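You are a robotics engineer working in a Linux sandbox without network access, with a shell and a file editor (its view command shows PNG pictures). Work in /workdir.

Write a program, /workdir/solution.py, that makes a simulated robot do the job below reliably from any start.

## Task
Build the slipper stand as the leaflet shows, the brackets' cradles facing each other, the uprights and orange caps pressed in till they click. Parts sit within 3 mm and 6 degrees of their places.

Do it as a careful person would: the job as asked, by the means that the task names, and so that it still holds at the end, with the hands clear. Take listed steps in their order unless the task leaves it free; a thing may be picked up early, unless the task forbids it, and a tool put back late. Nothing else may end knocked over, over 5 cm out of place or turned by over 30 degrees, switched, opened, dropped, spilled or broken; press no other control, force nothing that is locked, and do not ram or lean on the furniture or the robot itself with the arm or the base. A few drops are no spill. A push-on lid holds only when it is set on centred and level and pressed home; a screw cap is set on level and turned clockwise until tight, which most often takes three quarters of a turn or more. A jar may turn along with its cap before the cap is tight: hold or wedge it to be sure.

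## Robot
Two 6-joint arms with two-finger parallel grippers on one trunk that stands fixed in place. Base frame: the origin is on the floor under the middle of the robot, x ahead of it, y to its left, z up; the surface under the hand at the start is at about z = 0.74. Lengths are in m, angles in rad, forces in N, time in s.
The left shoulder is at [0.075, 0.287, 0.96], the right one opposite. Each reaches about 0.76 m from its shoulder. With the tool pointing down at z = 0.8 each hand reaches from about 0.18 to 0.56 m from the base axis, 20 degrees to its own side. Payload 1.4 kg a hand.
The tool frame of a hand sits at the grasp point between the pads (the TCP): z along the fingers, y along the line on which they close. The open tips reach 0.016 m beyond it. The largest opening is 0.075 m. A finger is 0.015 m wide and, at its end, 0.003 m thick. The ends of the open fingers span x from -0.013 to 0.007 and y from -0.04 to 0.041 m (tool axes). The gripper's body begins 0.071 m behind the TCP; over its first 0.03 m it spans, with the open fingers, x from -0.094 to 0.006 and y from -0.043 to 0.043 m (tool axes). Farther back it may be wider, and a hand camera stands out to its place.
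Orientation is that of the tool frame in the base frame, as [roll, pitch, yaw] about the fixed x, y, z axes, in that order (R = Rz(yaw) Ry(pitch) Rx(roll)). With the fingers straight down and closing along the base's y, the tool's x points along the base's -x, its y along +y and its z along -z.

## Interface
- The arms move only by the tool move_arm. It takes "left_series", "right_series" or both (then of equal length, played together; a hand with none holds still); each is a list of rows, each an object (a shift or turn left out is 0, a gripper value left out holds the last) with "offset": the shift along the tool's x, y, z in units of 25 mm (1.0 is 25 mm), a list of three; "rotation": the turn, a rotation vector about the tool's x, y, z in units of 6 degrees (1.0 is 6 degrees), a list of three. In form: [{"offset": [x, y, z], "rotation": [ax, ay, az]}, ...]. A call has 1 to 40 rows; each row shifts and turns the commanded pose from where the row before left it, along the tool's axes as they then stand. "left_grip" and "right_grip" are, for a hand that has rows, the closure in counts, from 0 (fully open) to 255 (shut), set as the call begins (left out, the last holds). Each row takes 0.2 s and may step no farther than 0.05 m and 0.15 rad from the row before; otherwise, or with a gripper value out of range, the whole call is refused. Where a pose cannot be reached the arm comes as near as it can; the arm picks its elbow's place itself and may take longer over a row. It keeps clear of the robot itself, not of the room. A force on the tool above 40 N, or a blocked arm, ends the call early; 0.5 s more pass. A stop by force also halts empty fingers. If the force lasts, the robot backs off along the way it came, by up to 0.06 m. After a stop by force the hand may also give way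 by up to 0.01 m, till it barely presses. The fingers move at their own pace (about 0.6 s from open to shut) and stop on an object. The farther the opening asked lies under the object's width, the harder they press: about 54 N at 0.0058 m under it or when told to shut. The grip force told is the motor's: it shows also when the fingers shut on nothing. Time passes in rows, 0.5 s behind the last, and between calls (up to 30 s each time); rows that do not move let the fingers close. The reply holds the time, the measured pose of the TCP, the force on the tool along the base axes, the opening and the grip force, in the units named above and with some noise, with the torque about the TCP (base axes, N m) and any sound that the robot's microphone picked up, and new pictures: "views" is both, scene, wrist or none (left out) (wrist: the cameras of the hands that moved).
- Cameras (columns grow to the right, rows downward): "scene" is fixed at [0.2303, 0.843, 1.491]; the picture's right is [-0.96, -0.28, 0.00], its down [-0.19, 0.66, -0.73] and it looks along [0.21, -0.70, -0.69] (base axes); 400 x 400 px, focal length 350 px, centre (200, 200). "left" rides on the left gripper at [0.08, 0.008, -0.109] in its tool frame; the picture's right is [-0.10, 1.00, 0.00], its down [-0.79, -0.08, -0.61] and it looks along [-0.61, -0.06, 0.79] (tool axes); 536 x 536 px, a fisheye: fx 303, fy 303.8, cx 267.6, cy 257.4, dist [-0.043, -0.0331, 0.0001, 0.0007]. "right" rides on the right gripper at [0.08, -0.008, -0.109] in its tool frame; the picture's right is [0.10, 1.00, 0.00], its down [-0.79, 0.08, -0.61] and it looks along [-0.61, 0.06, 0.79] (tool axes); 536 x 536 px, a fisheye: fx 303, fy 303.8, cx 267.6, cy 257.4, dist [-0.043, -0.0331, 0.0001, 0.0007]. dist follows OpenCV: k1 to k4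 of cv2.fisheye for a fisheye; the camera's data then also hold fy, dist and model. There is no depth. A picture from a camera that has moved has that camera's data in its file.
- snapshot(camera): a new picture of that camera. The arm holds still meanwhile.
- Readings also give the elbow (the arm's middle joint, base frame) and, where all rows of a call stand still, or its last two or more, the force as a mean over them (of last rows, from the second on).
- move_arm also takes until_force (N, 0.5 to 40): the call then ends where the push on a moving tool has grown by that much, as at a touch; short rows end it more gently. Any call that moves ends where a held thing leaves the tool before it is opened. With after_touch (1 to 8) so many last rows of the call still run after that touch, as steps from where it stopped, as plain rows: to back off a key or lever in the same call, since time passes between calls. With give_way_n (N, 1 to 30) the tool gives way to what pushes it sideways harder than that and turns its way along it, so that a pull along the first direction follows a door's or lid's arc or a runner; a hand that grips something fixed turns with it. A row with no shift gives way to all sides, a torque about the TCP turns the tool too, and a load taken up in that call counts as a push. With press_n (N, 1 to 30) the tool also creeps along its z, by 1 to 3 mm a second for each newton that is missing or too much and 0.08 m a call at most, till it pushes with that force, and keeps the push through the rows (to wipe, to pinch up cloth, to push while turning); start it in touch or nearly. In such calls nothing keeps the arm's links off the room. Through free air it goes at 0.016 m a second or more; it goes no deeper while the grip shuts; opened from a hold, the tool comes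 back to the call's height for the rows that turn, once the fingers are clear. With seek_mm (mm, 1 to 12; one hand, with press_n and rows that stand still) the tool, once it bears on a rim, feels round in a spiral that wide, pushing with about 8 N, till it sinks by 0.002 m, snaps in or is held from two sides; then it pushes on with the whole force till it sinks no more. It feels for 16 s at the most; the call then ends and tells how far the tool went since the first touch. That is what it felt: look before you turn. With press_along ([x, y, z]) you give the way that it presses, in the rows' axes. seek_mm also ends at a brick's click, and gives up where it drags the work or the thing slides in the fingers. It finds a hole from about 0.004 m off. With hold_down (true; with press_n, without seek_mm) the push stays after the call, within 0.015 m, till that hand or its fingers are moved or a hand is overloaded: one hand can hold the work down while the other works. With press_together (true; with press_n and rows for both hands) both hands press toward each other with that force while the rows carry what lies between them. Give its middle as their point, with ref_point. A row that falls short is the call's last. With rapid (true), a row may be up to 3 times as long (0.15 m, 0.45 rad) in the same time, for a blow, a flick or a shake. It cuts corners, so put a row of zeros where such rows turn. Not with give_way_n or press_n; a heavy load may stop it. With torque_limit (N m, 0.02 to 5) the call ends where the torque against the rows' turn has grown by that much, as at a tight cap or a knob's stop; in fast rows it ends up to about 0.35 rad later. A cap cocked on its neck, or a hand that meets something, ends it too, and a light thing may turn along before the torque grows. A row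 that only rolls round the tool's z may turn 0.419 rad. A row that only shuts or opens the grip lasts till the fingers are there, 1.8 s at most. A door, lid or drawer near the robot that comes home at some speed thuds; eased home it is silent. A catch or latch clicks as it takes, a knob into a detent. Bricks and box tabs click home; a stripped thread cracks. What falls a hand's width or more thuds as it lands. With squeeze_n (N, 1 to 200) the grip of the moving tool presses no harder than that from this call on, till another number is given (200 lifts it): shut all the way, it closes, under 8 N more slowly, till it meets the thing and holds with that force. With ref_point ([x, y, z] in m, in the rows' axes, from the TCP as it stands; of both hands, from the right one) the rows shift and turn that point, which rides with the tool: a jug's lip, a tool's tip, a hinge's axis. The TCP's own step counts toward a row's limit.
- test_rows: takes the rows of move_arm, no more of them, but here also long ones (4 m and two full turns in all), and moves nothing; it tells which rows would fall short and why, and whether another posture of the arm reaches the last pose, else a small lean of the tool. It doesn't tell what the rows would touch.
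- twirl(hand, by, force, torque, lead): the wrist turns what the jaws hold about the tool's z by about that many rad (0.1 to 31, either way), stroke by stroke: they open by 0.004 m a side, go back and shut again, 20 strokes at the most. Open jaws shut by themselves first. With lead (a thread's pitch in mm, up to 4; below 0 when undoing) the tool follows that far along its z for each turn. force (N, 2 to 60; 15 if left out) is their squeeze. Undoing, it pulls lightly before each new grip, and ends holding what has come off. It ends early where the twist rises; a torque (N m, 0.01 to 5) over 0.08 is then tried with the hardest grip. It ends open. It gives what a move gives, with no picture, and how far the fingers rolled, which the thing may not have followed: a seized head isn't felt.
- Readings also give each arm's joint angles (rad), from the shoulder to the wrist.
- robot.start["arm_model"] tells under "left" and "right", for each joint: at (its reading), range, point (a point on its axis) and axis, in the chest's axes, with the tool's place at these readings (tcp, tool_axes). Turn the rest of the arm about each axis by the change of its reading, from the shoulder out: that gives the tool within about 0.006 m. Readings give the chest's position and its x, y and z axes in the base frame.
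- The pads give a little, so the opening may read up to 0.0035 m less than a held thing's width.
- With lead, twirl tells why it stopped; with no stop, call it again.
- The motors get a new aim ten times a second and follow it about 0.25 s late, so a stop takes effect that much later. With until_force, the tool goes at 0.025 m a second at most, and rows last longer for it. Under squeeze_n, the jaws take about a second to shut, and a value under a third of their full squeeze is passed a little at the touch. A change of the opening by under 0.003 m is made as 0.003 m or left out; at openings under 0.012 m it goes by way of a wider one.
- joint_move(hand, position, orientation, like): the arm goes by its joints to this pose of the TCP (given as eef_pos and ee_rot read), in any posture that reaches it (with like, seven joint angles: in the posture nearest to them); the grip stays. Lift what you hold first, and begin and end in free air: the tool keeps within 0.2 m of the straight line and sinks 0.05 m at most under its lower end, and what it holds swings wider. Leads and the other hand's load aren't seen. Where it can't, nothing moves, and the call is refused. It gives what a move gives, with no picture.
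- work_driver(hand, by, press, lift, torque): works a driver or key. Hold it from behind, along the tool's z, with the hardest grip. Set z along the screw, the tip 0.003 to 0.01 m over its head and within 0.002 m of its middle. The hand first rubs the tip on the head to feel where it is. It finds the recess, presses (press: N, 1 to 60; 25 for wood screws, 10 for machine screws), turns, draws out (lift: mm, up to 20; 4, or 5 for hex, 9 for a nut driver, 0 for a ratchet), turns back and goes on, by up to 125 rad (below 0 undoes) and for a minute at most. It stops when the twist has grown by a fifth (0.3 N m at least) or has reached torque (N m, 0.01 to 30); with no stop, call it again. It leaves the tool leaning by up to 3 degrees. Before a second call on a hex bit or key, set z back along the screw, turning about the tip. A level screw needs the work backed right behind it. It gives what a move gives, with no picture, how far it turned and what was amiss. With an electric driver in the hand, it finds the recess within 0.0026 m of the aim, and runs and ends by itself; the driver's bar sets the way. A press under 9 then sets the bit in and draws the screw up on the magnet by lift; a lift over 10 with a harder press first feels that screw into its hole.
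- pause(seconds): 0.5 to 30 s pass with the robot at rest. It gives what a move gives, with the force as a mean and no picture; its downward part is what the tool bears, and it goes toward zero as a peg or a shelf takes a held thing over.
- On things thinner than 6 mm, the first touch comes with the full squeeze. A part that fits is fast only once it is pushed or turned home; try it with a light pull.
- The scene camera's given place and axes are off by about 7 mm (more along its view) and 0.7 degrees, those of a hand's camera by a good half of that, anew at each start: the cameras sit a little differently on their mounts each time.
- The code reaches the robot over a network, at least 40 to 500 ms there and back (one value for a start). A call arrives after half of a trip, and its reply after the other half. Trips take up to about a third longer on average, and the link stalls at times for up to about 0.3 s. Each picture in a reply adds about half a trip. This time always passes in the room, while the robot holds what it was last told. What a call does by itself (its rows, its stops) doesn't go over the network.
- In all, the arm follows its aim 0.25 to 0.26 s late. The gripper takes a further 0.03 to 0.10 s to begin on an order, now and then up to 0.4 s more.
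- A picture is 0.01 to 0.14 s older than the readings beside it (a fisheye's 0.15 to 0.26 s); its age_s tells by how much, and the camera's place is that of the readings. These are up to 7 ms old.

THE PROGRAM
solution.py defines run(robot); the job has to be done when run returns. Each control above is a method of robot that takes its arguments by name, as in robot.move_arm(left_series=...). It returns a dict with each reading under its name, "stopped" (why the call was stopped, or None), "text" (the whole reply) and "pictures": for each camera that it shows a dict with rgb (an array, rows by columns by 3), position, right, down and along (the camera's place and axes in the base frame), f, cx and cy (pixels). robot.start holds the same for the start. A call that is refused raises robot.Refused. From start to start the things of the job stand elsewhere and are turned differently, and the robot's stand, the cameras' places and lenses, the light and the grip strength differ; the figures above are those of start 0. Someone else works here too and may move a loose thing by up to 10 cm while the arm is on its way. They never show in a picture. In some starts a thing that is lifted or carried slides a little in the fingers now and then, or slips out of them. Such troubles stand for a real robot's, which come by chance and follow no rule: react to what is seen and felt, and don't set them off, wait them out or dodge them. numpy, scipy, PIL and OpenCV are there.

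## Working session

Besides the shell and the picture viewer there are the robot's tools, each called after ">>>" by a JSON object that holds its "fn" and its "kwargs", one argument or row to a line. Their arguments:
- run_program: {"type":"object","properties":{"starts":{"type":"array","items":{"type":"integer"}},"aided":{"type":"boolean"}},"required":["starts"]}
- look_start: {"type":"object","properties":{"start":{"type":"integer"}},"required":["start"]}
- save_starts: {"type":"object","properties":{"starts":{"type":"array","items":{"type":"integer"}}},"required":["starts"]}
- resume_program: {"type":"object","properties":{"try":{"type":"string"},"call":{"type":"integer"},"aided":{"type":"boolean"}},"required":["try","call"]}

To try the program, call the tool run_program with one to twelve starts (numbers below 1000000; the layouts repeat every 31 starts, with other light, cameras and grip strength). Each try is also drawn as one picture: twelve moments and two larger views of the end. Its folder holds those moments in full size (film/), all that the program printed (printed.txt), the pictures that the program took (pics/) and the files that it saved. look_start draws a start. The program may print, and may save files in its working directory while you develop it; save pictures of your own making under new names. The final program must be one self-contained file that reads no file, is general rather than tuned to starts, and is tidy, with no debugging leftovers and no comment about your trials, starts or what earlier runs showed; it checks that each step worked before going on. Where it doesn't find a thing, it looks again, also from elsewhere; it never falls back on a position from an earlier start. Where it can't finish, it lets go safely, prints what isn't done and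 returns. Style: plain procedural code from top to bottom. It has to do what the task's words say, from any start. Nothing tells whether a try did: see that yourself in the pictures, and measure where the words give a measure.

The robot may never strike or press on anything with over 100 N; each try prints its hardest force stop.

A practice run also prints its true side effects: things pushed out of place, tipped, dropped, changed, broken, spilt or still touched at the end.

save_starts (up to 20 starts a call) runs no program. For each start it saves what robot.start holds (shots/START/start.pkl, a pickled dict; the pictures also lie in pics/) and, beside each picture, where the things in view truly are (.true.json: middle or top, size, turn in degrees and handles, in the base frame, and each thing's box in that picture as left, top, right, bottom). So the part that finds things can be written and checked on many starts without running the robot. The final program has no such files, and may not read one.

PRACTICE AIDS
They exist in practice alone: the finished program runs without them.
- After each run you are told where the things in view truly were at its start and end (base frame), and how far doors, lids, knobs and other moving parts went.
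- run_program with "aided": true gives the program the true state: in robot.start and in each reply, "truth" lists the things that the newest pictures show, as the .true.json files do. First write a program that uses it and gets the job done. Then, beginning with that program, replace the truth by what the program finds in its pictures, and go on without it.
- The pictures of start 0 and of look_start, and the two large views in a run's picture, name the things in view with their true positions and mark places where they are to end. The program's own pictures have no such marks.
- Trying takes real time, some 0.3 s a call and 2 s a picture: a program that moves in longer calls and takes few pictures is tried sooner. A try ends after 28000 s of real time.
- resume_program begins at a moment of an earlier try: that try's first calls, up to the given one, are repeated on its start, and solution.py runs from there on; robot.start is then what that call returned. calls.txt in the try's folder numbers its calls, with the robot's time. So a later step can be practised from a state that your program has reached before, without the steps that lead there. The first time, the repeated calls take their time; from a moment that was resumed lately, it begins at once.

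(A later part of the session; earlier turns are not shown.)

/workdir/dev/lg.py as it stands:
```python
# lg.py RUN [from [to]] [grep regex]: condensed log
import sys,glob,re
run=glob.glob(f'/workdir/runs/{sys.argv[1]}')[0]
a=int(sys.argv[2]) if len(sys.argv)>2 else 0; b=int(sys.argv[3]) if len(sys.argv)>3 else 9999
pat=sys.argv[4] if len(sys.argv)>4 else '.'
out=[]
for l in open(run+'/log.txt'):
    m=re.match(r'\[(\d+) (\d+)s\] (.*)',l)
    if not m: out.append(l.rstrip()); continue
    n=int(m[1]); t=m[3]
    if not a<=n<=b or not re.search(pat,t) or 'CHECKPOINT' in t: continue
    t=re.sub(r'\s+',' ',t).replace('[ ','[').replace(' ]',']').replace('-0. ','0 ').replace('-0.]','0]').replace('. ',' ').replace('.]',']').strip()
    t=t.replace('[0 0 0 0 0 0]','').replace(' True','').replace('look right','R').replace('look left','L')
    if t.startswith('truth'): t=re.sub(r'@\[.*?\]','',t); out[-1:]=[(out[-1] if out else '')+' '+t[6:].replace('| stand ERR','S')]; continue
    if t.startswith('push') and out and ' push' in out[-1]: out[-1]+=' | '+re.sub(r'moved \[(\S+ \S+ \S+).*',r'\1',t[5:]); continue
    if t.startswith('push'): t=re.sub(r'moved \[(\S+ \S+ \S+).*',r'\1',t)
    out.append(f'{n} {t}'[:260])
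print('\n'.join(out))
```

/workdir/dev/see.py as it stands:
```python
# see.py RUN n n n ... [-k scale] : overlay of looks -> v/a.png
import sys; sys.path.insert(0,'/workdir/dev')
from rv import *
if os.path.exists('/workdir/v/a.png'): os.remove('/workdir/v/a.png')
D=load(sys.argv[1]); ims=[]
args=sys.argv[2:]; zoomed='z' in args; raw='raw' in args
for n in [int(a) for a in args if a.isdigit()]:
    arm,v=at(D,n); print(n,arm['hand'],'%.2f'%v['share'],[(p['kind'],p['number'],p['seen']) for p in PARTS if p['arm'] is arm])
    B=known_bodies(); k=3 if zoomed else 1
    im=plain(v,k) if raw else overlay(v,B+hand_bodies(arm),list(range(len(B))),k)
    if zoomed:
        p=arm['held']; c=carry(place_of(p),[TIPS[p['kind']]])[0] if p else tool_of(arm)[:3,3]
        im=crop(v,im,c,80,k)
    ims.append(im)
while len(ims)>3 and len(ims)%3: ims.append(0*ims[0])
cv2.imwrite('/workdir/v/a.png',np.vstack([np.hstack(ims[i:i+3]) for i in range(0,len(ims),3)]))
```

>>> {"fn": "run_program", "kwargs": {
  "starts": [1003,1013,1014,1015,1016,1017,1018,1019,1020,1021,1022,1027]
}}

```text
start 1003: the program ran to its end; ended at 1110 s after 630 calls; force stops 0; side effects: none; picture: runs/023_start1003/film.png
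truly, at the start (base frame, m): side bracket middle [0.505, -0.056, 0.772], turned -90.0 degrees; side bracket middle [0.505, -0.114, 0.772], turned 90.0 degrees; shelf rod middle [0.47, 0.381, 0.768], turned 0.0 degrees; shelf rod middle [0.47, 0.436, 0.768], turned 0.0 degrees; shelf rod middle [0.47, 0.491, 0.768], turned 0.0 degrees; shelf rod middle [0.47, 0.546, 0.768], turned 0.0 degrees; upright tube middle [0.505, -0.185, 0.827], turned -90.0 degrees; upright tube middle [0.505, -0.245, 0.827], turned -90.0 degrees; upright tube middle [0.585, -0.185, 0.827], turned -90.0 degrees; upright tube middle [0.585, -0.245, 0.827], turned -90.0 degrees; corner cap middle [0.356, -0.166, 0.764], turned 124.0 degrees; corner cap middle [0.345, -0.125, 0.768], turned -90.0 degrees; corner cap middle [0.457, -0.251, 0.764], turned -98.0 degrees; corner cap middle [0.381, -0.241, 0.764], turned -176.0 degrees; stiff brush middle [0.221, -0.798, 0.802], turned 79.0 degrees; slipper stand bottom middle [0.5, 0.16, 0.775], turned -90.0 degrees
truly, at the end (base frame, m): side bracket middle [0.498, 0.309, 0.928], turned -89.0 degrees; side bracket middle [0.503, 0.011, 0.928], turned 91.0 degrees; shelf rod middle [0.437, 0.16, 0.929], turned -89.0 degrees; shelf rod middle [0.563, 0.162, 0.929], turned -89.0 degrees; shelf rod middle [0.521, 0.161, 0.929], turned -89.0 degrees; shelf rod middle [0.48, 0.16, 0.929], turned -89.0 degrees; upright tube middle [0.594, 0.311, 0.853], turned -43.0 degrees; upright tube middle [0.404, 0.309, 0.853], turned -49.0 degrees; upright tube middle [0.408, 0.009, 0.853], turned -54.0 degrees; upright tube middle [0.598, 0.011, 0.853], turned -78.0 degrees; corner cap middle [0.403, 0.309, 0.95], turned -144.0 degrees; corner cap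 middle [0.593, 0.311, 0.95], turned -29.0 degrees; corner cap middle [0.598, 0.011, 0.95], turned -97.0 degrees; corner cap middle [0.408, 0.009, 0.95], turned -156.0 degrees; slipper stand bottom middle [0.501, 0.16, 0.775], turned -89.0 degrees
The stand is built.

start 1013: the program ran to its end; ended at 1160 s after 630 calls; force stops 0; side effects: none; picture: runs/023_start1013/film.png
truly, at the start (base frame, m): side bracket middle [0.455, -0.156, 0.772], turned -90.0 degrees; side bracket middle [0.455, -0.214, 0.772], turned 90.0 degrees; shelf rod middle [0.42, 0.281, 0.768], turned 0.0 degrees; shelf rod middle [0.42, 0.336, 0.768], turned 0.0 degrees; shelf rod middle [0.42, 0.391, 0.768], turned 0.0 degrees; shelf rod middle [0.42, 0.446, 0.768], turned 0.0 degrees; upright tube middle [0.455, -0.285, 0.827], turned -90.0 degrees; upright tube middle [0.455, -0.345, 0.827], turned -90.0 degrees; upright tube middle [0.535, -0.285, 0.827], turned -90.0 degrees; upright tube middle [0.535, -0.345, 0.827], turned -90.0 degrees; corner cap middle [0.387, -0.332, 0.764], turned -88.0 degrees; corner cap middle [0.49, -0.267, 0.764], turned 38.0 degrees; corner cap middle [0.359, -0.371, 0.764], turned -81.0 degrees; corner cap middle [0.489, -0.319, 0.764], turned 74.0 degrees; slipper stand bottom middle [0.45, 0.06, 0.775], turned -90.0 degrees; slipper stand board middle [0.42, 0.06, 0.755], turned -90.0 degrees
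truly, at the end (base frame, m): side bracket middle [0.449, 0.211, 0.928], turned -90.0 degrees; side bracket middle [0.45, -0.088, 0.928], turned 90.0 degrees; shelf rod middle [0.386, 0.062, 0.929], turned -90.0 degrees; shelf rod middle [0.512, 0.063, 0.929], turned -90.0 degrees; shelf rod middle [0.47, 0.063, 0.929], turned -90.0 degrees; shelf rod middle [0.429, 0.063, 0.929], turned -90.0 degrees; upright tube middle [0.544, 0.212, 0.853], turned -42.0 degrees; upright tube middle [0.355, -0.089, 0.853], turned -29.0 degrees; upright tube middle [0.545, -0.088, 0.853], turned -71.0 degrees; corner cap middle [0.544, 0.212, 0.95], turned -32.0 degrees; corner cap middle [0.354, 0.211, 0.95], turned 81.0 degrees; corner cap middle [0.545, -0.088, 0.95], turned -20.0 degrees; corner cap middle [0.355, -0.089, 0.95], turned 95.0 degrees
The stand is built.

start 1014: the program ran to its end; ended at 1491 s after 731 calls; force stops 0; side effects: none; picture: runs/023_start1014/film.png
truly, at the start (base frame, m): side bracket middle [0.555, -0.206, 0.772], turned -90.0 degrees; side bracket middle [0.555, -0.264, 0.772], turned 90.0 degrees; shelf rod middle [0.52, 0.231, 0.768], turned 0.0 degrees; shelf rod middle [0.52, 0.286, 0.768], turned 0.0 degrees; shelf rod middle [0.52, 0.341, 0.768], turned 0.0 degrees; shelf rod middle [0.52, 0.396, 0.768], turned 0.0 degrees; upright tube middle [0.555, -0.335, 0.827], turned -90.0 degrees; upright tube middle [0.555, -0.395, 0.827], turned -90.0 degrees; upright tube middle [0.635, -0.335, 0.827], turned -90.0 degrees; upright tube middle [0.635, -0.395, 0.827], turned -90.0 degrees; corner cap middle [0.419, -0.235, 0.764], turned 115.0 degrees; corner cap middle [0.469, -0.399, 0.764], turned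 102.0 degrees; corner cap middle [0.475, -0.332, 0.764], turned -5.0 degrees; corner cap middle [0.373, -0.384, 0.764], turned -124.0 degrees
truly, at the end (base frame, m): side bracket middle [0.545, 0.162, 0.928], turned -90.0 degrees; side bracket middle [0.545, -0.137, 0.928], turned 90.0 degrees; shelf rod middle [0.482, 0.013, 0.929], turned -90.0 degrees; shelf rod middle [0.608, 0.013, 0.929], turned -90.0 degrees; shelf rod middle [0.566, 0.013, 0.929], turned -90.0 degrees; shelf rod middle [0.524, 0.013, 0.929], turned -90.0 degrees; upright tube middle [0.45, 0.162, 0.853], turned -34.0 degrees; upright tube middle [0.64, 0.162, 0.853], turned -40.0 degrees; upright tube middle [0.64, -0.138, 0.853], turned -69.0 degrees; upright tube middle [0.45, -0.138, 0.853], turned -50.0 degrees; corner cap middle [0.64, 0.162, 0.95], turned 135.0 degrees; corner cap middle [0.45, 0.163, 0.95], turned 144.0 degrees; corner cap middle [0.64, -0.138, 0.95], turned 26.0 degrees; corner cap middle [0.45, -0.138, 0.95], turned 16.0 degrees
The stand is built.

start 1015: the program ran to its end; ended at 1080 s after 615 calls; force stops 0; side effects: none; picture: runs/023_start1015/film.png
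truly, at the start (base frame, m): side bracket middle [0.535, -0.195, 0.772], turned -94.0 degrees; side bracket middle [0.505, -0.264, 0.772], turned 90.0 degrees; shelf rod middle [0.47, 0.231, 0.768], turned 0.0 degrees; shelf rod middle [0.47, 0.286, 0.768], turned 0.0 degrees; shelf rod middle [0.47, 0.341, 0.768], turned 0.0 degrees; shelf rod middle [0.47, 0.396, 0.768], turned 0.0 degrees; upright tube middle [0.505, -0.335, 0.827], turned -90.0 degrees; upright tube middle [0.505, -0.395, 0.827], turned -90.0 degrees; upright tube middle [0.585, -0.335, 0.827], turned -90.0 degrees; upright tube middle [0.585, -0.395, 0.827], turned -90.0 degrees; corner cap middle [0.391, -0.422, 0.764], turned 130.0 degrees; corner cap middle [0.428, -0.338, 0.764], turned -6.0 degrees; corner cap middle [0.547, -0.374, 0.764], turned -174.0 degrees; corner cap middle [0.446, -0.381, 0.764], turned 45.0 degrees; blue football shirt middle [0.666, 0.55, 0.782], its own corners (two of the hem, then the upper outer ends) [[0.602, 0.558, 0.746], [0.681, 0.574, 0.745], [0.694, 0.477, 0.77], [0.61, 0.601, 0.745]], the middle of its top edge [0.758, 0.49, 0.746], 15% lying open
truly, at the end (base frame, m): side bracket middle [0.496, 0.156, 0.928], turned -90.0 degrees; side bracket middle [0.496, -0.142, 0.928], turned 90.0 degrees; shelf rod middle [0.433, 0.007, 0.929], turned -90.0 degrees; shelf rod middle [0.559, 0.008, 0.929], turned -90.0 degrees; shelf rod middle [0.517, 0.008, 0.929], turned -90.0 degrees; shelf rod middle [0.475, 0.008, 0.929], turned -90.0 degrees; upright tube middle [0.59, 0.157, 0.853], turned -40.0 degrees; upright tube middle [0.4, 0.156, 0.853], turned -19.0 degrees; upright tube middle [0.591, -0.143, 0.853], turned -70.0 degrees; upright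 tube middle [0.401, -0.144, 0.853], turned -53.0 degrees; corner cap middle [0.401, -0.143, 0.95], turned 155.0 degrees; corner cap middle [0.591, 0.157, 0.95], turned 163.0 degrees; corner cap middle [0.591, -0.143, 0.95], turned -148.0 degrees; corner cap middle [0.401, 0.156, 0.95], turned 107.0 degrees
The stand is built.

start 1016: the program ran to its end; ended at 1109 s after 590 calls; force stops 0; side effects: none; picture: runs/023_start1016/film.png
truly, at the start (base frame, m): side bracket middle [0.505, -0.106, 0.772], turned -90.0 degrees; side bracket middle [0.505, -0.164, 0.772], turned 90.0 degrees; shelf rod middle [0.47, 0.331, 0.768], turned 0.0 degrees; shelf rod middle [0.47, 0.386, 0.768], turned 0.0 degrees; shelf rod middle [0.47, 0.441, 0.768], turned 0.0 degrees; shelf rod middle [0.47, 0.496, 0.768], turned 0.0 degrees; upright tube middle [0.505, -0.235, 0.827], turned -90.0 degrees; upright tube middle [0.505, -0.295, 0.827], turned -90.0 degrees; upright tube middle [0.585, -0.235, 0.827], turned -90.0 degrees; upright tube middle [0.585, -0.295, 0.827], turned -90.0 degrees; corner cap middle [0.393, -0.226, 0.764], turned 1.0 degrees; corner cap middle [0.445, -0.208, 0.764], turned -154.0 degrees; corner cap middle [0.452, -0.307, 0.764], turned -23.0 degrees; corner cap middle [0.341, -0.196, 0.764], turned -155.0 degrees; slipper stand bottom middle [0.5, 0.11, 0.775], turned -90.0 degrees; slipper stand board middle [0.47, 0.11, 0.755], turned -90.0 degrees
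truly, at the end (base frame, m): side bracket middle [0.502, 0.261, 0.928], turned -90.0 degrees; side bracket middle [0.5, -0.038, 0.928], turned 90.0 degrees; shelf rod middle [0.438, 0.113, 0.929], turned -90.0 degrees; shelf rod middle [0.564, 0.112, 0.929], turned -90.0 degrees; shelf rod middle [0.522, 0.112, 0.929], turned -90.0 degrees; shelf rod middle [0.481, 0.113, 0.929], turned -90.0 degrees; upright tube middle [0.597, 0.261, 0.853], turned -38.0 degrees; upright tube middle [0.407, 0.262, 0.853], turned -35.0 degrees; upright tube middle [0.405, -0.038, 0.853], turned -70.0 degrees; upright tube middle [0.595, -0.039, 0.853], turned -77.0 degrees; corner cap middle [0.407, 0.262, 0.95], turned 60.0 degrees; corner cap middle [0.595, -0.039, 0.95], turned -145.0 degrees; corner cap middle [0.405, -0.038, 0.95], turned 17.0 degrees; corner cap middle [0.597, 0.261, 0.95], turned -75.0 degrees
The stand is built.

start 1017: the program ran to its end; ended at 1101 s after 579 calls; force stops 0; side effects: none; picture: runs/023_start1017/film.png
truly, at the start (base frame, m): side bracket middle [0.388, -0.092, 0.772], turned 91.0 degrees; side bracket middle [0.405, -0.164, 0.772], turned 90.0 degrees; shelf rod middle [0.37, 0.331, 0.768], turned 0.0 degrees; shelf rod middle [0.37, 0.386, 0.768], turned 0.0 degrees; shelf rod middle [0.37, 0.441, 0.768], turned 0.0 degrees; shelf rod middle [0.37, 0.496, 0.768], turned 0.0 degrees; upright tube middle [0.405, -0.235, 0.827], turned -90.0 degrees; upright tube middle [0.405, -0.295, 0.827], turned -90.0 degrees; upright tube middle [0.485, -0.235, 0.827], turned -90.0 degrees; upright tube middle [0.485, -0.295, 0.827], turned -90.0 degrees; corner cap middle [0.312, -0.291, 0.764], turned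 -118.0 degrees; corner cap middle [0.249, -0.142, 0.764], turned 65.0 degrees; corner cap middle [0.343, -0.213, 0.764], turned -5.0 degrees; corner cap middle [0.299, -0.235, 0.764], turned -170.0 degrees; slipper stand bottom middle [0.4, 0.11, 0.775], turned -90.0 degrees; slipper stand board middle [0.37, 0.11, 0.755], turned -90.0 degrees
truly, at the end (base frame, m): side bracket middle [0.402, -0.04, 0.928], turned 90.0 degrees; side bracket middle [0.4, 0.259, 0.928], turned -90.0 degrees; shelf rod middle [0.338, 0.11, 0.929], turned -90.0 degrees; shelf rod middle [0.464, 0.111, 0.929], turned -90.0 degrees; shelf rod middle [0.422, 0.111, 0.929], turned -90.0 degrees; shelf rod middle [0.38, 0.11, 0.929], turned -90.0 degrees; upright tube middle [0.495, 0.26, 0.853], turned -35.0 degrees; upright tube middle [0.496, -0.04, 0.853], turned -27.0 degrees; upright tube middle [0.305, 0.259, 0.853], turned -9.0 degrees; upright tube middle [0.306, -0.041, 0.853], turned -62.0 degrees; corner cap middle [0.497, -0.04, 0.95], turned -155.0 degrees; corner cap middle [0.495, 0.26, 0.95], turned 155.0 degrees; corner cap middle [0.305, 0.259, 0.95], turned 61.0 degrees; corner cap middle [0.307, -0.041, 0.95], turned 164.0 degrees; slipper stand bottom middle [0.401, 0.109, 0.775], turned -90.0 degrees; slipper stand board middle [0.37, 0.11, 0.755], turned -90.0 degrees
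The stand is built.

start 1018: the program ran to its end; ended at 1174 s after 639 calls; force stops 0; side effects: none; picture: runs/023_start1018/film.png
truly, at the start (base frame, m): side bracket middle [0.505, -0.156, 0.772], turned -90.0 degrees; side bracket middle [0.443, -0.311, 0.77], turned 178.0 degrees; shelf rod middle [0.47, 0.281, 0.768], turned 0.0 degrees; shelf rod middle [0.47, 0.336, 0.768], turned 0.0 degrees; shelf rod middle [0.47, 0.391, 0.768], turned 0.0 degrees; shelf rod middle [0.47, 0.446, 0.768], turned 0.0 degrees; upright tube middle [0.505, -0.285, 0.827], turned -90.0 degrees; upright tube middle [0.505, -0.345, 0.827], turned -90.0 degrees; upright tube middle [0.585, -0.285, 0.827], turned -90.0 degrees; upright tube middle [0.585, -0.345, 0.827], turned -90.0 degrees; corner cap middle [0.533, -0.242, 0.764], turned 93.0 degrees; corner cap middle [0.541, -0.301, 0.764], turned -47.0 degrees; corner cap middle [0.38, -0.212, 0.764], turned 71.0 degrees; corner cap middle [0.506, -0.455, 0.751], turned -164.0 degrees; stiff brush middle [0.221, -0.898, 0.802], turned 79.0 degrees
truly, at the end (base frame, m): side bracket middle [0.498, 0.21, 0.928], turned -89.0 degrees; side bracket middle [0.5, -0.088, 0.928], turned 90.0 degrees; shelf rod middle [0.436, 0.061, 0.929], turned -90.0 degrees; shelf rod middle [0.562, 0.063, 0.929], turned -90.0 degrees; shelf rod middle [0.52, 0.062, 0.929], turned -90.0 degrees; shelf rod middle [0.478, 0.062, 0.929], turned -89.0 degrees; upright tube middle [0.403, 0.21, 0.853], turned -39.0 degrees; upright tube middle [0.592, 0.212, 0.853], turned 2.0 degrees; upright tube middle [0.595, -0.088, 0.853], turned -68.0 degrees; upright tube middle [0.405, -0.09, 0.853], turned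 -52.0 degrees; corner cap middle [0.595, -0.088, 0.95], turned 99.0 degrees; corner cap middle [0.405, -0.09, 0.95], turned -8.0 degrees; corner cap middle [0.593, 0.212, 0.95], turned 90.0 degrees; corner cap middle [0.403, 0.21, 0.95], turned -173.0 degrees
The stand is built.

start 1019: the program ran to its end; ended at 1263 s after 620 calls; force stops 0; side effects: none; picture: runs/023_start1019/film.png
truly, at the start (base frame, m): side bracket middle [0.405, -0.055, 0.772], turned -90.0 degrees; side bracket middle [0.405, -0.114, 0.772], turned 90.0 degrees; shelf rod middle [0.37, 0.381, 0.768], turned 0.0 degrees; shelf rod middle [0.37, 0.436, 0.768], turned 0.0 degrees; shelf rod middle [0.37, 0.491, 0.768], turned 0.0 degrees; shelf rod middle [0.37, 0.546, 0.768], turned 0.0 degrees; upright tube middle [0.405, -0.185, 0.827], turned -90.0 degrees; upright tube middle [0.405, -0.245, 0.827], turned -90.0 degrees; upright tube middle [0.485, -0.185, 0.827], turned -90.0 degrees; upright tube middle [0.485, -0.245, 0.827], turned -90.0 degrees; corner cap middle [0.262, -0.077, 0.764], turned 166.0 degrees; corner cap middle [0.343, -0.269, 0.764], turned -70.0 degrees; corner cap middle [0.324, -0.191, 0.764], turned -134.0 degrees; corner cap middle [0.267, -0.272, 0.764], turned -71.0 degrees; slipper stand bottom middle [0.4, 0.16, 0.775], turned -90.0 degrees; slipper stand board middle [0.37, 0.16, 0.755], turned -90.0 degrees
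truly, at the end (base frame, m): side bracket middle [0.399, 0.308, 0.928], turned -89.0 degrees; side bracket middle [0.401, 0.009, 0.928], turned 90.0 degrees; shelf rod middle [0.38, 0.159, 0.929], turned -90.0 degrees; shelf rod middle [0.463, 0.159, 0.929], turned -89.0 degrees; shelf rod middle [0.337, 0.157, 0.929], turned -89.0 degrees; shelf rod middle [0.421, 0.16, 0.929], turned -90.0 degrees; upright tube middle [0.306, 0.007, 0.853], turned -37.0 degrees; upright tube middle [0.303, 0.307, 0.853], turned -8.0 degrees; upright tube middle [0.496, 0.009, 0.853], turned -70.0 degrees; corner cap middle [0.304, 0.308, 0.95], turned -122.0 degrees; corner cap middle [0.306, 0.008, 0.95], turned -62.0 degrees; corner cap middle [0.494, 0.309, 0.95], turned -73.0 degrees; corner cap middle [0.496, 0.009, 0.95], turned -19.0 degrees; slipper stand bottom middle [0.4, 0.158, 0.775], turned -90.0 degrees; slipper stand board middle [0.37, 0.16, 0.755], turned -90.0 degrees
The stand is built.

start 1020: the program ran to its end; ended at 1603 s after 730 calls; force stops 0; side effects: none; picture: runs/023_start1020/film.png
truly, at the start (base frame, m): side bracket middle [0.555, -0.206, 0.772], turned -90.0 degrees; side bracket middle [0.555, -0.264, 0.772], turned 90.0 degrees; shelf rod middle [0.52, 0.231, 0.768], turned 0.0 degrees; shelf rod middle [0.52, 0.286, 0.768], turned 0.0 degrees; shelf rod middle [0.52, 0.341, 0.768], turned 0.0 degrees; shelf rod middle [0.52, 0.396, 0.768], turned 0.0 degrees; upright tube middle [0.555, -0.335, 0.827], turned -90.0 degrees; upright tube middle [0.555, -0.395, 0.827], turned -90.0 degrees; upright tube middle [0.635, -0.335, 0.827], turned -90.0 degrees; upright tube middle [0.635, -0.395, 0.827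], turned -90.0 degrees; corner cap middle [0.395, -0.215, 0.768], turned -90.0 degrees; corner cap middle [0.467, -0.418, 0.764], turned 23.0 degrees; corner cap middle [0.52, -0.421, 0.764], turned 84.0 degrees; corner cap middle [0.509, -0.307, 0.764], turned -29.0 degrees; slipper stand bottom middle [0.55, 0.01, 0.775], turned -90.0 degrees; slipper stand board middle [0.52, 0.01, 0.755], turned -90.0 degrees
truly, at the end (base frame, m): side bracket middle [0.549, 0.16, 0.928], turned -90.0 degrees; side bracket middle [0.55, -0.138, 0.928], turned 90.0 degrees; shelf rod middle [0.487, 0.012, 0.929], turned -90.0 degrees; shelf rod middle [0.613, 0.011, 0.929], turned -90.0 degrees; shelf rod middle [0.57, 0.012, 0.929], turned -90.0 degrees; shelf rod middle [0.528, 0.012, 0.929], turned -90.0 degrees; upright tube middle [0.643, 0.161, 0.853], turned -13.0 degrees; upright tube middle [0.453, 0.16, 0.853], turned -30.0 degrees; upright tube middle [0.644, -0.139, 0.853], turned -67.0 degrees; upright tube middle [0.454, -0.14, 0.853], turned -65.0 degrees; corner cap middle [0.645, -0.139, 0.95], turned -39.0 degrees; corner cap middle [0.454, 0.161, 0.95], turned 81.0 degrees; corner cap middle [0.453, -0.137, 0.959], turned 85.0 degrees; corner cap middle [0.644, 0.161, 0.95], turned 80.0 degrees; slipper stand bottom middle [0.549, 0.011, 0.775], turned -90.0 degrees; slipper stand board middle [0.52, 0.01, 0.755], turned -90.0 degrees
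too long at cap

start 1021: the program ran to its end; ended at 996 s after 549 calls; force stops 0; side effects: none; picture: runs/023_start1021/film.png
truly, at the start (base frame, m): side bracket middle [0.455, -0.056, 0.772], turned -90.0 degrees; side bracket middle [0.455, -0.114, 0.772], turned 90.0 degrees; shelf rod middle [0.42, 0.381, 0.768], turned 0.0 degrees; shelf rod middle [0.42, 0.436, 0.768], turned 0.0 degrees; shelf rod middle [0.42, 0.491, 0.768], turned 0.0 degrees; shelf rod middle [0.42, 0.546, 0.768], turned 0.0 degrees; upright tube middle [0.455, -0.185, 0.827], turned -90.0 degrees; upright tube middle [0.455, -0.245, 0.827], turned -90.0 degrees; upright tube middle [0.535, -0.185, 0.827], turned -90.0 degrees; upright tube middle [0.535, -0.245, 0.827], turned -90.0 degrees; corner cap middle [0.353, -0.178, 0.764], turned -24.0 degrees; corner cap middle [0.295, -0.125, 0.768], turned -90.0 degrees; corner cap middle [0.383, -0.233, 0.764], turned 141.0 degrees; corner cap middle [0.487, -0.244, 0.764], turned 179.0 degrees; stiff brush middle [0.171, -0.798, 0.802], turned 79.0 degrees; slipper stand bottom middle [0.45, 0.16, 0.775], turned -90.0 degrees
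truly, at the end (base frame, m): side bracket middle [0.454, 0.311, 0.928], turned -92.0 degrees; side bracket middle [0.442, 0.013, 0.928], turned 88.0 degrees; shelf rod middle [0.385, 0.165, 0.929], turned -92.0 degrees; shelf rod middle [0.511, 0.161, 0.929], turned -92.0 degrees; shelf rod middle [0.469, 0.162, 0.929], turned -92.0 degrees; shelf rod middle [0.428, 0.164, 0.929], turned -92.0 degrees; upright tube middle [0.358, 0.315, 0.853], turned -58.0 degrees; upright tube middle [0.347, 0.015, 0.853], turned -36.0 degrees; upright tube middle [0.537, 0.008, 0.853], turned -73.0 degrees; corner cap middle [0.359, 0.315, 0.95], turned 32.0 degrees; corner cap middle [0.549, 0.308, 0.95], turned -29.0 degrees; corner cap middle [0.347, 0.015, 0.95], turned 167.0 degrees; corner cap middle [0.537, 0.009, 0.95], turned -149.0 degrees; slipper stand bottom middle [0.448, 0.162, 0.775], turned -92.0 degrees; slipper stand board middle [0.42, 0.16, 0.755], turned -90.0 degrees
The stand is built.

start 1022: the program ran to its end; ended at 1271 s after 653 calls; force stops 0; side effects: none; picture: runs/023_start1022/film.png
truly, at the start (base frame, m): side bracket middle [0.505, -0.256, 0.772], turned -90.0 degrees; side bracket middle [0.58, -0.313, 0.77], turned 85.0 degrees; shelf rod middle [0.47, 0.181, 0.768], turned 0.0 degrees; shelf rod middle [0.47, 0.236, 0.768], turned 0.0 degrees; shelf rod middle [0.47, 0.291, 0.768], turned 0.0 degrees; shelf rod middle [0.47, 0.346, 0.768], turned 0.0 degrees; upright tube middle [0.505, -0.385, 0.827], turned -90.0 degrees; upright tube middle [0.505, -0.445, 0.827], turned -90.0 degrees; upright tube middle [0.585, -0.385, 0.827], turned -90.0 degrees; upright tube middle [0.585, -0.445, 0.827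], turned -90.0 degrees; corner cap middle [0.358, -0.422, 0.764], turned 47.0 degrees; corner cap middle [0.345, -0.325, 0.768], turned -90.0 degrees; corner cap middle [0.417, -0.335, 0.764], turned 60.0 degrees; corner cap middle [0.44, -0.387, 0.764], turned -112.0 degrees; slipper stand bottom middle [0.5, -0.04, 0.775], turned -90.0 degrees; slipper stand board middle [0.47, -0.04, 0.755], turned -90.0 degrees
truly, at the end (base frame, m): side bracket middle [0.496, 0.107, 0.928], turned -90.0 degrees; side bracket middle [0.498, -0.191, 0.928], turned 90.0 degrees; shelf rod middle [0.434, -0.042, 0.929], turned -89.0 degrees; shelf rod middle [0.517, -0.041, 0.929], turned -90.0 degrees; shelf rod middle [0.56, -0.041, 0.929], turned -90.0 degrees; shelf rod middle [0.475, -0.042, 0.929], turned -90.0 degrees; upright tube middle [0.59, 0.108, 0.853], turned -45.0 degrees; upright tube middle [0.4, 0.107, 0.853], turned -29.0 degrees; upright tube middle [0.592, -0.192, 0.853], turned -69.0 degrees; upright tube middle [0.402, -0.193, 0.853], turned -66.0 degrees; corner cap middle [0.403, -0.193, 0.95], turned -1.0 degrees; corner cap middle [0.591, 0.108, 0.95], turned -41.0 degrees; corner cap middle [0.593, -0.191, 0.95], turned 43.0 degrees
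The stand is built.

start 1027: the program ran to its end; ended at 1224 s after 661 calls; force stops 0; side effects: none; picture: runs/023_start1027/film.png
truly, at the start (base frame, m): side bracket middle [0.555, -0.256, 0.772], turned -90.0 degrees; side bracket middle [0.555, -0.314, 0.772], turned 90.0 degrees; shelf rod middle [0.52, 0.181, 0.768], turned 0.0 degrees; shelf rod middle [0.52, 0.236, 0.768], turned 0.0 degrees; shelf rod middle [0.52, 0.291, 0.768], turned 0.0 degrees; shelf rod middle [0.52, 0.346, 0.768], turned 0.0 degrees; upright tube middle [0.555, -0.385, 0.827], turned -90.0 degrees; upright tube middle [0.555, -0.445, 0.827], turned -90.0 degrees; upright tube middle [0.635, -0.385, 0.827], turned -90.0 degrees; upright tube middle [0.635, -0.445, 0.827], turned -90.0 degrees; corner cap middle [0.45, -0.358, 0.764], turned 178.0 degrees; corner cap middle [0.495, -0.432, 0.764], turned 139.0 degrees; corner cap middle [0.409, -0.348, 0.764], turned 91.0 degrees; corner cap middle [0.438, -0.458, 0.764], turned 28.0 degrees; slipper stand bottom middle [0.55, -0.04, 0.775], turned -90.0 degrees; slipper stand board middle [0.52, -0.04, 0.755], turned -90.0 degrees
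truly, at the end (base frame, m): side bracket middle [0.547, 0.109, 0.928], turned -90.0 degrees; side bracket middle [0.549, -0.19, 0.928], turned 91.0 degrees; shelf rod middle [0.485, -0.04, 0.929], turned -89.0 degrees; shelf rod middle [0.569, -0.04, 0.929], turned -89.0 degrees; shelf rod middle [0.611, -0.039, 0.929], turned -90.0 degrees; shelf rod middle [0.527, -0.04, 0.929], turned -90.0 degrees; upright tube middle [0.452, 0.109, 0.853], turned -30.0 degrees; upright tube middle [0.642, 0.11, 0.853], turned -40.0 degrees; upright tube middle [0.644, -0.19, 0.853], turned -70.0 degrees; upright tube middle [0.454, -0.191, 0.853], turned -70.0 degrees; corner cap middle [0.644, -0.189, 0.95], turned -150.0 degrees; corner cap middle [0.452, 0.109, 0.951], turned -166.0 degrees; corner cap middle [0.454, -0.191, 0.95], turned 165.0 degrees; corner cap middle [0.642, 0.11, 0.95], turned 133.0 degrees
The stand is built.
```

```bash
cd /workdir/dev; python lg.py 023_start1027 440 9999 'push|PRESS|PLAN|PUT|LOST|INSPECT|TEXT|lower|PICK|MOVED|feel|SURVEY' | cut -c1-230
```

```text
442 lower (2.0 -0.2 -18.6) (1.1 -1.7 -17.3) (-1.9 0.2 -17.3) (-0.1 0.3 -17.0) (0.4 1.0 -16.3) (0.8 0.9 -12.9) (0.6 0.3 -9.7) (1.0 0.6 -2.0) (1.0 0.7 0.5) (1.1 0.8 2.2) end [1.1 0.8 2.2 0.1 -2.6 0.1] F [-2.2 0.5 1.8]
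443 PUT
446 push 0 0.4 0.3 -0.2
449 MOVED rod6 fresh
454 SURVEY rod rod6 63/65 rod7 52/54 rod8 63/63 rod9 65/68 rod6 136/137 rod7 88/89 rod8 50/51 rod9 82/83
454 PLAN cap14 right cost 18.7 grasp [-2 0 13 15 169 -1] to [-143 26 15 0 0 56] cpu 5
458 INSPECT cap14 [([-25, -392, 16, 0, 0, 10, 0, 10, 0], 28.6), ([-24, -391, 13, -5, -6, 6, 7, -7, 0], -2.2)]
458 PLAN cap12 right cost 18.7 grasp [-2 0 13 15 169 -1] to [-143 26 15 0 0 56] cpu 6
462 INSPECT cap12 [([-70, -318, 15, 0, 0, 10, 0, 10, 0], 27.9), ([-70, -317, 13, 1, -8, 6, 10, 1, 0], 2.3)]
462 PLAN cap13 right cost 19.2 grasp [-2 1 13 44 164 -4] to [-143 26 15 0 0 76] cpu 5
466 INSPECT cap13 [([-111, -308, 15, 0, 0, 10, 0, 10, 0], 27.0)]
466 PLAN cap15 right cost 18.7 grasp [-2 1 13 44 164 -4] to [-143 26 15 0 0 76] cpu 6
470 INSPECT cap15 [([-82, -418, 15, 0, 0, 10, 0, 10, 0], 29.7), ([-81, -418, 13, -6, 5, 6, -6, -8, 0], 9.2), ([-81, -419, 13, -8, 0, 6, 0, -10, 0], 8.2)]
470 PLAN cap15 right cost 18.7 grasp [-2 1 13 44 164 -4] to [-143 26 15 0 0 76] cpu 5
480 PICK w 0.022
492 lower (-1.8 -1.1 -10.2) (-0.8 -0.8 -7.9) (1.4 1.4 -2.4) (2.5 2.4 -0.1) (2.4 2.1 -0.1) (2.6 1.9 -0.2) end [2.6 1.9 -0.2 0.4 -1 0.3] F [-2 -1.8 6.1]
492 PUT
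493 push 0 0.4 -0.4 -0.8
496 MOVED cap15 fresh
496 PLAN cap15 left cost 11.9 grasp [4 7 10 125 72 -58] to [121 151 201 0 0 100] final cpu 0
510 PICK w 0.0218
519 lower (-1.7 -0.0 -16.1) (0.8 -0.4 -9.2) (0.3 -1.6 -9.0) (0.9 -0.4 -8.9) end [0.9 -0.4 -8.9 0.6 -0.7 -0.7] F [-1.5 -0.8 3.3]
520 push 5 1.6 -0.1 0.3 | 9 -3.2 0 -7.7
521 PRESS False
522 push 13 -2 -1.6 -1.2 | 16 -0.9 1.8 -2.9 | 19 -0.1 0.2 -2.5 | 22 -0.7 -0.2 -5.4 | 25! moved  F [-2.3 1.3 22.6] w 0.0218
525 PRESS False
526 push 0 3.9 -1.2 12.5
527 PUT
530 MOVED cap15 fresh
544 lower (-0.7 1.8 -7.5) (-1.5 0.5 -7.7) (-4.2 1.5 -7.8) (-0.9 -0.4 -7.5) (1.1 -0.3 -7.5) (1.2 -0.2 -7.8) end [1.2 -0.2 -7.8 0.2 0.5 0.2] F [0.2 0.3 3.8]
545 push 8 1.3 1.6 -1 | 12 -0.7 -0.9 -1.6
547 TEXT move_arm heard: snap
547 push 16 -1.5 0.5 -4
547 PRESS
548 push 0 2.5 -2.2 5.2
549 PRESS_HOME None
549 PLAN cap14 right cost 10.3 grasp [-6 1 11 12 140 -4] to [-69 149 201 0 0 50] final cpu 0
564 PICK w 0.0218
579 lower (-1.0 -1.4 -12.5) (-0.1 0.4 -7.0) (0.8 0.4 -4.5) (0.5 0.1 -1.8) (0.1 0.1 -1.7) (-0.4 -0.3 -1.7) end [-0.4 -0.3 -1.7 0.6 0.6 0.6] F [-2 -2.4 2.7]
580 push 5 0.3 0.5 0.5 | 9 0.3 0 0.2
581 PRESS False
582 push 13 -0.7 -1.6 -0.8 | 16 -1.6 -0.9 -2
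584 TEXT move_arm heard: snap
584 push 19 -0.6 0.4 -1.6
584 PRESS
585 push 0 1.7 2.3 2.5
585 PUT
586 TEXT move_arm heard: pop
588 MOVED cap14 clicked fresh
588 PLAN cap12 right cost 12.1 grasp [-8 1 10 11 130 -5] to [123 -149 201 0 0 30] final cpu 0
599 PICK w 0.0218
613 lower (-0.9 -0.5 -20.8) (-1.4 -0.7 -17.1) (0.6 -0.7 -11.4) (0.4 -0.8 -8.5) (0.4 -0.7 -8.3) (-0.3 -0.5 -4.4) (-0.0 -0.4 -1.8) (-0.7 -0.6 -1.9) (-1.4 -0.8 -2.0) end [-1.4 -0.8 -2 1.3 -0.4 -1.6] F [-6.3 -0.7 2.6]
614 push 5 0.5 -0.2 0.4 | 9 0 -2 0
615 PRESS False
616 TEXT move_arm heard: snap
616 push 13 -1.4 -0.9 -1.2
616 PRESS
617 push 0 0.9 2.3 -1.3
617 PUT
620 MOVED cap12 clicked fresh
620 PLAN cap13 right cost 8.9 grasp [-2 3 13 81 140 -14] to [-66 -150 201 0 0 70] final cpu 0
632 PICK w 0.0214
646 lower (-0.4 -1.2 -15.9) (-0.2 -0.7 -13.3) (-0.2 -1.2 -9.4) (-0.2 -0.8 -7.7) (-1.0 -0.8 -3.4) (-0.9 -0.8 -1.6) (-1.2 -0.7 -1.5) (-1.8 -1.0 -1.6) end [-1.8 -1 -1.6 0.7 -1.3 -3.3] F [-5.4 -1.4 7]
647 push 5 0.5 -1.1 0.2 | 9 -0.5 -0.3 -0.4
648 PRESS False
649 push 13 0 -0.1 0.1
650 TEXT move_arm heard: snap
650 push 16 -0.8 0.2 -0.5
650 PRESS
651 push 0 0.1 1.1 -1.6
651 PUT
654 MOVED cap13 clicked fresh
659 SURVEY cap cap12 12/12 cap13 24/24 cap14 10/12 cap15 10/10 rod6 118/118 rod7 91/91 rod8 63/63 rod9 70/71 cap12 8/10 cap13 12/12 cap14 26/27 cap15 15/16 rod6 99/100 rod7 82/82 rod8 64/64 rod9 102/102
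```

```bash
cd /workdir/dev && python lg.py 023_start1020 420 9999 'PRESS_HOME|PLAN|PUT|LOST|INSPECT|TEXT|PICK|MOVED|SURVEY|SEARCH|SHOVE' | cut -c1-200
```

```text
420 PUT
426 MOVED rod6 fresh
431 SURVEY rod rod6 91/101 rod7 65/65 rod8 56/62 rod9 83/97 rod6 134/136 rod7 76/76 rod8 87/88 rod9 78/80
435 PICK_OUT 2 cpu 1 cap15 None;
438 PICK_OUT 3 cpu 2 cap15 [-125, -225, 19, 0, 0, -10, 0, 10, 0];
438 SEARCH
438 PLAN cap12 right cost 18.7 grasp [-2 0 13 15 169 -1] to [-144 -117 16 0 0 79] cpu 5
442 INSPECT cap12 [([-11, -317, 15, 0, 0, 10, 0, 10, 0], 25.1), ([-11, -315, 13, 0, -8, 6, 10, 0, 0], 1.6), ([-11, -319, 13, -1, 8, 6, -10, -1, 0], -2.1)]
442 PLAN cap14 right cost 18.8 grasp [-3 -1 13 -14 159 2] to [-127 -61 15 0 0 31] cpu 6
446 LOST cap14
446 PICK_OUT 2 cpu 1 cap14 [17, -374, 8, 0, 0, -10, 0, 10, 0];
446 INSPECT cap14 [([-66, -150, 201, 0, 0, 10, 0, 10, 0], 0)]
446 PLAN cap12 right cost 18.7 grasp [-2 0 13 15 169 -1] to [-144 -117 16 0 0 79] cpu 6
457 PICK w 0.0217
467 PUT
471 MOVED cap12 fresh
471 PLAN cap12 left cost 11.8 grasp [5 6 10 133 62 -62] to [123 151 201 0 0 110] final cpu 0
486 PICK w 0.0219
504 TEXT move_arm heard: snap
505 PUT
508 MOVED cap12 clicked fresh
508 PLAN cap13 right cost 12.0 grasp [-8 1 10 11 130 -5] to [-67 151 201 0 0 60] final cpu 0
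513 INSPECT cap13 [([-53, -429, 15, 0, 0, 10, 0, 10, 0], 26.2)]
513 PLAN cap13 right cost 12.0 grasp [-8 1 10 11 130 -5] to [-67 151 201 0 0 60] final cpu 0
525 PICK w 0.0217
546 TEXT move_arm heard: snap
547 PUT
550 MOVED cap13 clicked fresh
550 PLAN cap15 right cost 23.6 grasp [7 4 -9 13 -49 28] to [-68 -382 12 -50 -91 -89] cpu 11
555 INSPECT cap15 [([-125, -225, 19, 0, 0, 10, 0, 10, 0], 25.0)]
555 PLAN cap15 right cost 12.7 grasp [-7 4 10 34 126 -16] to [125 -148 201 0 0 50] final cpu 0
567 PICK w 0.0217
584 TEXT move_arm heard: snap
585 PUT
588 MOVED cap15 clicked fresh
588 PLAN cap14 right cost 31.2 grasp [0 0 -13 0 0 -70] to [-57 -360 8 111 142 0] cpu 6
592 LOST cap14
592 PICK_OUT 2 cpu 1 cap14 None;
592 INSPECT cap14 [([-66, -148, 201, 0, 0, 10, 0, 10, 0], 0)]
596 PICK_OUT 2 cpu 2 cap14 [16, -372, 8, 0, 0, -10, 0, 10, 0];
596 SEARCH
596 PLAN cap14 right cost 31.2 grasp [0 0 -13 0 0 -60] to [-57 -360 8 98 151 0] cpu 6
600 LOST cap14
600 PICK_OUT 2 cpu 1 cap14 None;
600 INSPECT cap14 [([-66, -148, 201, 0, 0, 10, 0, 10, 0], 0)]
605 PICK_OUT 2 cpu 1 cap14 [16, -373, 8, 0, 0, -10, 0, 10, 0];
605 SEARCH
605 PLAN cap14 right cost 31.2 grasp [0 0 -13 0 0 -70] to [-57 -360 8 111 142 0] cpu 5
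609 LOST cap14
609 PICK_OUT 2 cpu 1 cap14 None;
609 INSPECT cap14 [([-66, -148, 201, 0, 0, 10, 0, 10, 0], 0)]
614 PICK_OUT 2 cpu 1 cap14 [16, -373, 8, 0, 0, -10, 0, 10, 0];
614 SEARCH
614 PLAN cap14 right cost 31.2 grasp [0 0 -13 0 0 -60] to [-57 -360 8 98 151 0] cpu 5
618 LOST cap14
618 PICK_OUT 2 cpu 1 cap14 None;
618 INSPECT cap14 [([-66, -148, 201, 0, 0, 10, 0, 10, 0], 0)]
622 PICK_OUT 2 cpu 1 cap14 [17, -373, 8, 0, 0, -10, 0, 10, 0];
622 SEARCH
622 PLAN cap14 right cost 31.1 grasp [0 0 -13 0 0 -70] to [-57 -360 8 111 142 0] cpu 5
626 INSPECT cap14 [([16, -372, 12, 1, 8, 6, -10, 1, 0], 7.8), ([16, -372, 8, 0, 0, -10, 0, 10, 0], 4.1), ([16, -374, 13, 0, -8, 6, 10, 0, 0], 1.7)]
626 PLAN cap14 right cost 11.2 grasp [-6 0 11 169 0 62] to [-66 -149 201 0 0 -50] final cpu 0
636 PICK w 0.0219
659 PUT
662 MOVED cap14 fresh
683 PRESS_HOME None
687 LOST cap14
687 PICK_OUT 2 cpu 2 cap14 None;
687 INSPECT cap14 [([-65, -149, 201, 0, 0, 10, 0, 10, 0], 0)]
693 PICK_OUT 2 cpu 2 cap14 None;
696 PICK_OUT 3 cpu 1 cap14 None;
699 PICK_OUT 3 cpu 1 cap14 None;
701 PICK_OUT 3 cpu 2 cap14 None;
703 PICK_OUT 3 cpu 2 cap14 None;
706 PICK_OUT 3 cpu 2 cap14 None;
709 PICK_OUT 3 cpu 2 cap14 None;
713 PICK_OUT 3 cpu 2 cap14 None;
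716 PICK_OUT 3 cpu 1 cap14 None;
720 PICK_OUT 3 cpu 1 cap14 None;
722 PICK_OUT 3 cpu 1 cap14 None;
724 PICK_OUT 3 cpu 1 cap14 None;
726 PICK_OUT 3 cpu 0 cap14 None;
726 SEARCH False
```

```bash
cd /workdir/dev && python lg.py 023_start1020 622 690 | cut -c1-220; grep -c "heard.*pop" ../runs/*/log.txt | grep -v ":0"; python see.py 023_start1020 624 626 637 640 658 662 z raw
```

```text
622 R 0.81 jump [-0.1 -0.5 0.1] stand [0 0 0]
622 PICK_OUT 2 cpu 1 cap14 [17, -373, 8, 0, 0, -10, 0, 10, 0];
622 SEARCH
622 PLAN cap14 right cost 31.1 grasp [0 0 -13 0 0 -70] to [-57 -360 8 111 142 0] cpu 5
623 travel right 14s miss [0.8 -0.7 1] q [-12 58 53 63 9 69] w 0.0296
624 R 0.80 jump [-0.2 0.1 -0.1] stand [0 0 0]
625 travel right 9s miss [1 -0.2 0] q [-3 47 73 58 -11 -93] w 0.0296
626 R 0.72 jump [0 -0.4 -0.3] stand [0 -0.1 0]
626 INSPECT cap14 [([16, -372, 12, 1, 8, 6, -10, 1, 0], 7.8), ([16, -372, 8, 0, 0, -10, 0, 10, 0], 4.1), ([16, -374, 13, 0, -8, 6, 10, 0, 0], 1.7)]
626 PLAN cap14 right cost 11.2 grasp [-6 0 11 169 0 62] to [-66 -149 201 0 0 -50] final cpu 0
627 travel right 10s miss [-0.2 -1.5 -0.1] q [-6 51 66 61 14 88] w 0.0397
628 R 0.85 jump [0.3 0 0] stand [0 0 0] | cap14 27/31 [-0.2 0.7 0 0 0 0]
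630 R 0.85 jump [-0.5 0.2 -0.2] stand [0 0 0] | cap14 20/32 [0 0.3 0 0 0 0.1]
632 settle [-0.3 -0.1 -3 0.1 -0.2 -0.1] -> [-0.4 -0.3 -1.1 0.1 -0.1 -0.1] n 1 None
633 settle [-0.5 -1 -7.1 0.1 -0.1 -0.1] -> [0.1 -0.6 0 0 -0.4 -0.1] n 1 None
635 R 0.82 jump [0 -0.2 -0.2] stand [0 0 0] | cap14 17/28 [-0.9 0.6 0 0 0 0.1]
636 PICK w 0.0219
637 R 0.85 jump [0.9 -0.4 -0.1] stand [0 0 0] | cap14 15/25 [0 -0.2 0.1 0 0 0]
639 travel right 13s miss [-0.3 -0.6 2.5] q [43 25 85 65 39 -93] w 0.0219
640 R 0.85 jump [-0.7 0.1 0.1] stand [0.1 -0.2 0] | cap14 10/22 [0 0.1 -0.1 0 0 0]
642 R 0.86 jump [-0.1 -0.1 0.3] stand [0 -0.1 0] | cap14 14/17 
642 settle [-0.7 -0.8 -1.9 0.1 0 0] -> [-0.7 -0.8 -1.9 0.1 0 0] n 0 None
650 lower (0.0 -0.2 -16.0) (0.3 -0.1 -14.6) (0.7 0.1 -7.7) (0.1 0.4 -6.5) (-0.3 0.4 -6.7) (-1.2 2.3 -6.5) (-1.8 3.4 -6.4) (-2.2 3.7 -5.9) end [-2.2 3.7 -5.9 5.1 1.8 1.6] F [-6.1 -2.1 6.9]
651 push 5 -0.2 1.3 -0.1 | 9 -0.3 0.5 -0.4
652 PRESS False
653 push 13 -0.2 0.6 -0.8 | 16 -0.6 0.4 -0.4 | 19 -1.3 1.7 -1.9 | 22 -1.5 1.6 -1 | 25 -0.8 -0.7 -4.6
657 PRESS False
658 push 0 2.5 -2.3 8.3
659 R 0.85 jump [-0.5 -0.4 -0.6] stand [0 -0.2 0.1] | cap14 16/23 [0 -0.2 0.1 0 0 0]
659 PUT
662 R 0.88 jump [0 0.7 0] stand [0 -0.2 0] | cap14 13/25 [-0.6 0.4 -0.2 0 0 0]
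662 MOVED cap14 fresh
663 travel right 7s miss [-0.3 0.3 2.1] q [22 32 56 75 0 3] w 0.0378
665 R 0.88 jump [-0.1 -0.2 0.2] stand [0.2 -0.1 0] | cap14 17/27 [0.1 0.8 0.1 0 0 0]
667 R 0.87 jump [0.1 -0.8 -0.2] stand [0.1 0.1 0] | cap14 18/31 [0.5 0.5 0.4 0 0 0]
669 settle [0.1 0 -4.8 -0.2 0.3 0] -> [-0.2 -0.5 -0.4 -0.1 -0.1 -0.1] n 1 None
673 lower (-0.2 -0.4 -10.4) (-0.5 -0.4 -10.1) (-0.7 -0.3 -9.7) (-0.9 0.0 -9.9) end [-0.9 0 -9.9 -0.1 -0.1 -0.2] F [-2.9 -0.6 4.3]
674 push 8 0.4 0.7 -0.2 | 12 0.1 0 -0.3 | 16 -0.1 0.2 -0.5 | 19 -0.1 -0.2 0 | 21 -0.2 0 -0.7 | 23 -0.5 -0.2 -1.5 | 26 -0.7 0.5 -4 | 30 0.2 -0.3 -0.2
681 PRESS False
682 push 0 1.5 -0.5 7.7
683 PRESS_HOME None
684 travel right 4s miss [-0.4 -0.6 -2.2] q [19 20 71 60 -16 -27] w 0.03
685 R 0.93 jump [0.1 0 -0.1] stand [0.1 0.1 0]
686 travel right 7s miss [0.7 -0.9 1] q [3 24 77 76 -20 93] w 0.03
687 R 0.88 jump [0.5 -0.2 0.4] stand [0 0 0]
687 LOST cap14
687 PICK_OUT 2 cpu 2 cap14 None;
687 INSPECT cap14 [([-65, -149, 201, 0, 0, 10, 0, 10, 0], 0)]
689 travel right 14s miss [0.3 0.8 -0.5] q [42 49 54 80 8 -67] w 0.03
690 R 0.84 jump [1 1.2 0] stand [-0.4 -0.2 -0.1]
../runs/023_start1027/log.txt:1
624 right 0.80 []
626 right 0.72 []
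637 right 0.85 [('cap', 14, (np.float64(25.0), np.float64(15.0)))]
640 right 0.85 [('cap', 14, (np.float64(22.0), np.float64(10.0)))]Traceback (most recent call last):
  File "/workdir/dev/see.py", line 8, in <module>
    arm,v=at(D,n); print(n,arm['hand'],'%.2f'%v['share'],[(p['kind'],p['number'],p['seen']) for p in PARTS if p['arm'] is arm])
          ~~^^^^^
  File "/workdir/dev/rv.py", line 25, in at
    k=n[1] if isinstance(n,tuple) else [i for i,l in enumerate(D['looks']) if l[0]==n and hand in (None,l[1])][0]
                                       ~~~~~~~~~~~~~~~~~~~~~~~~~~~~~~~~~~~~~~~~~~~~~~~~~~~~~~~~~~~~~~~~~~~~~~~^^^
IndexError: list index out of range
```

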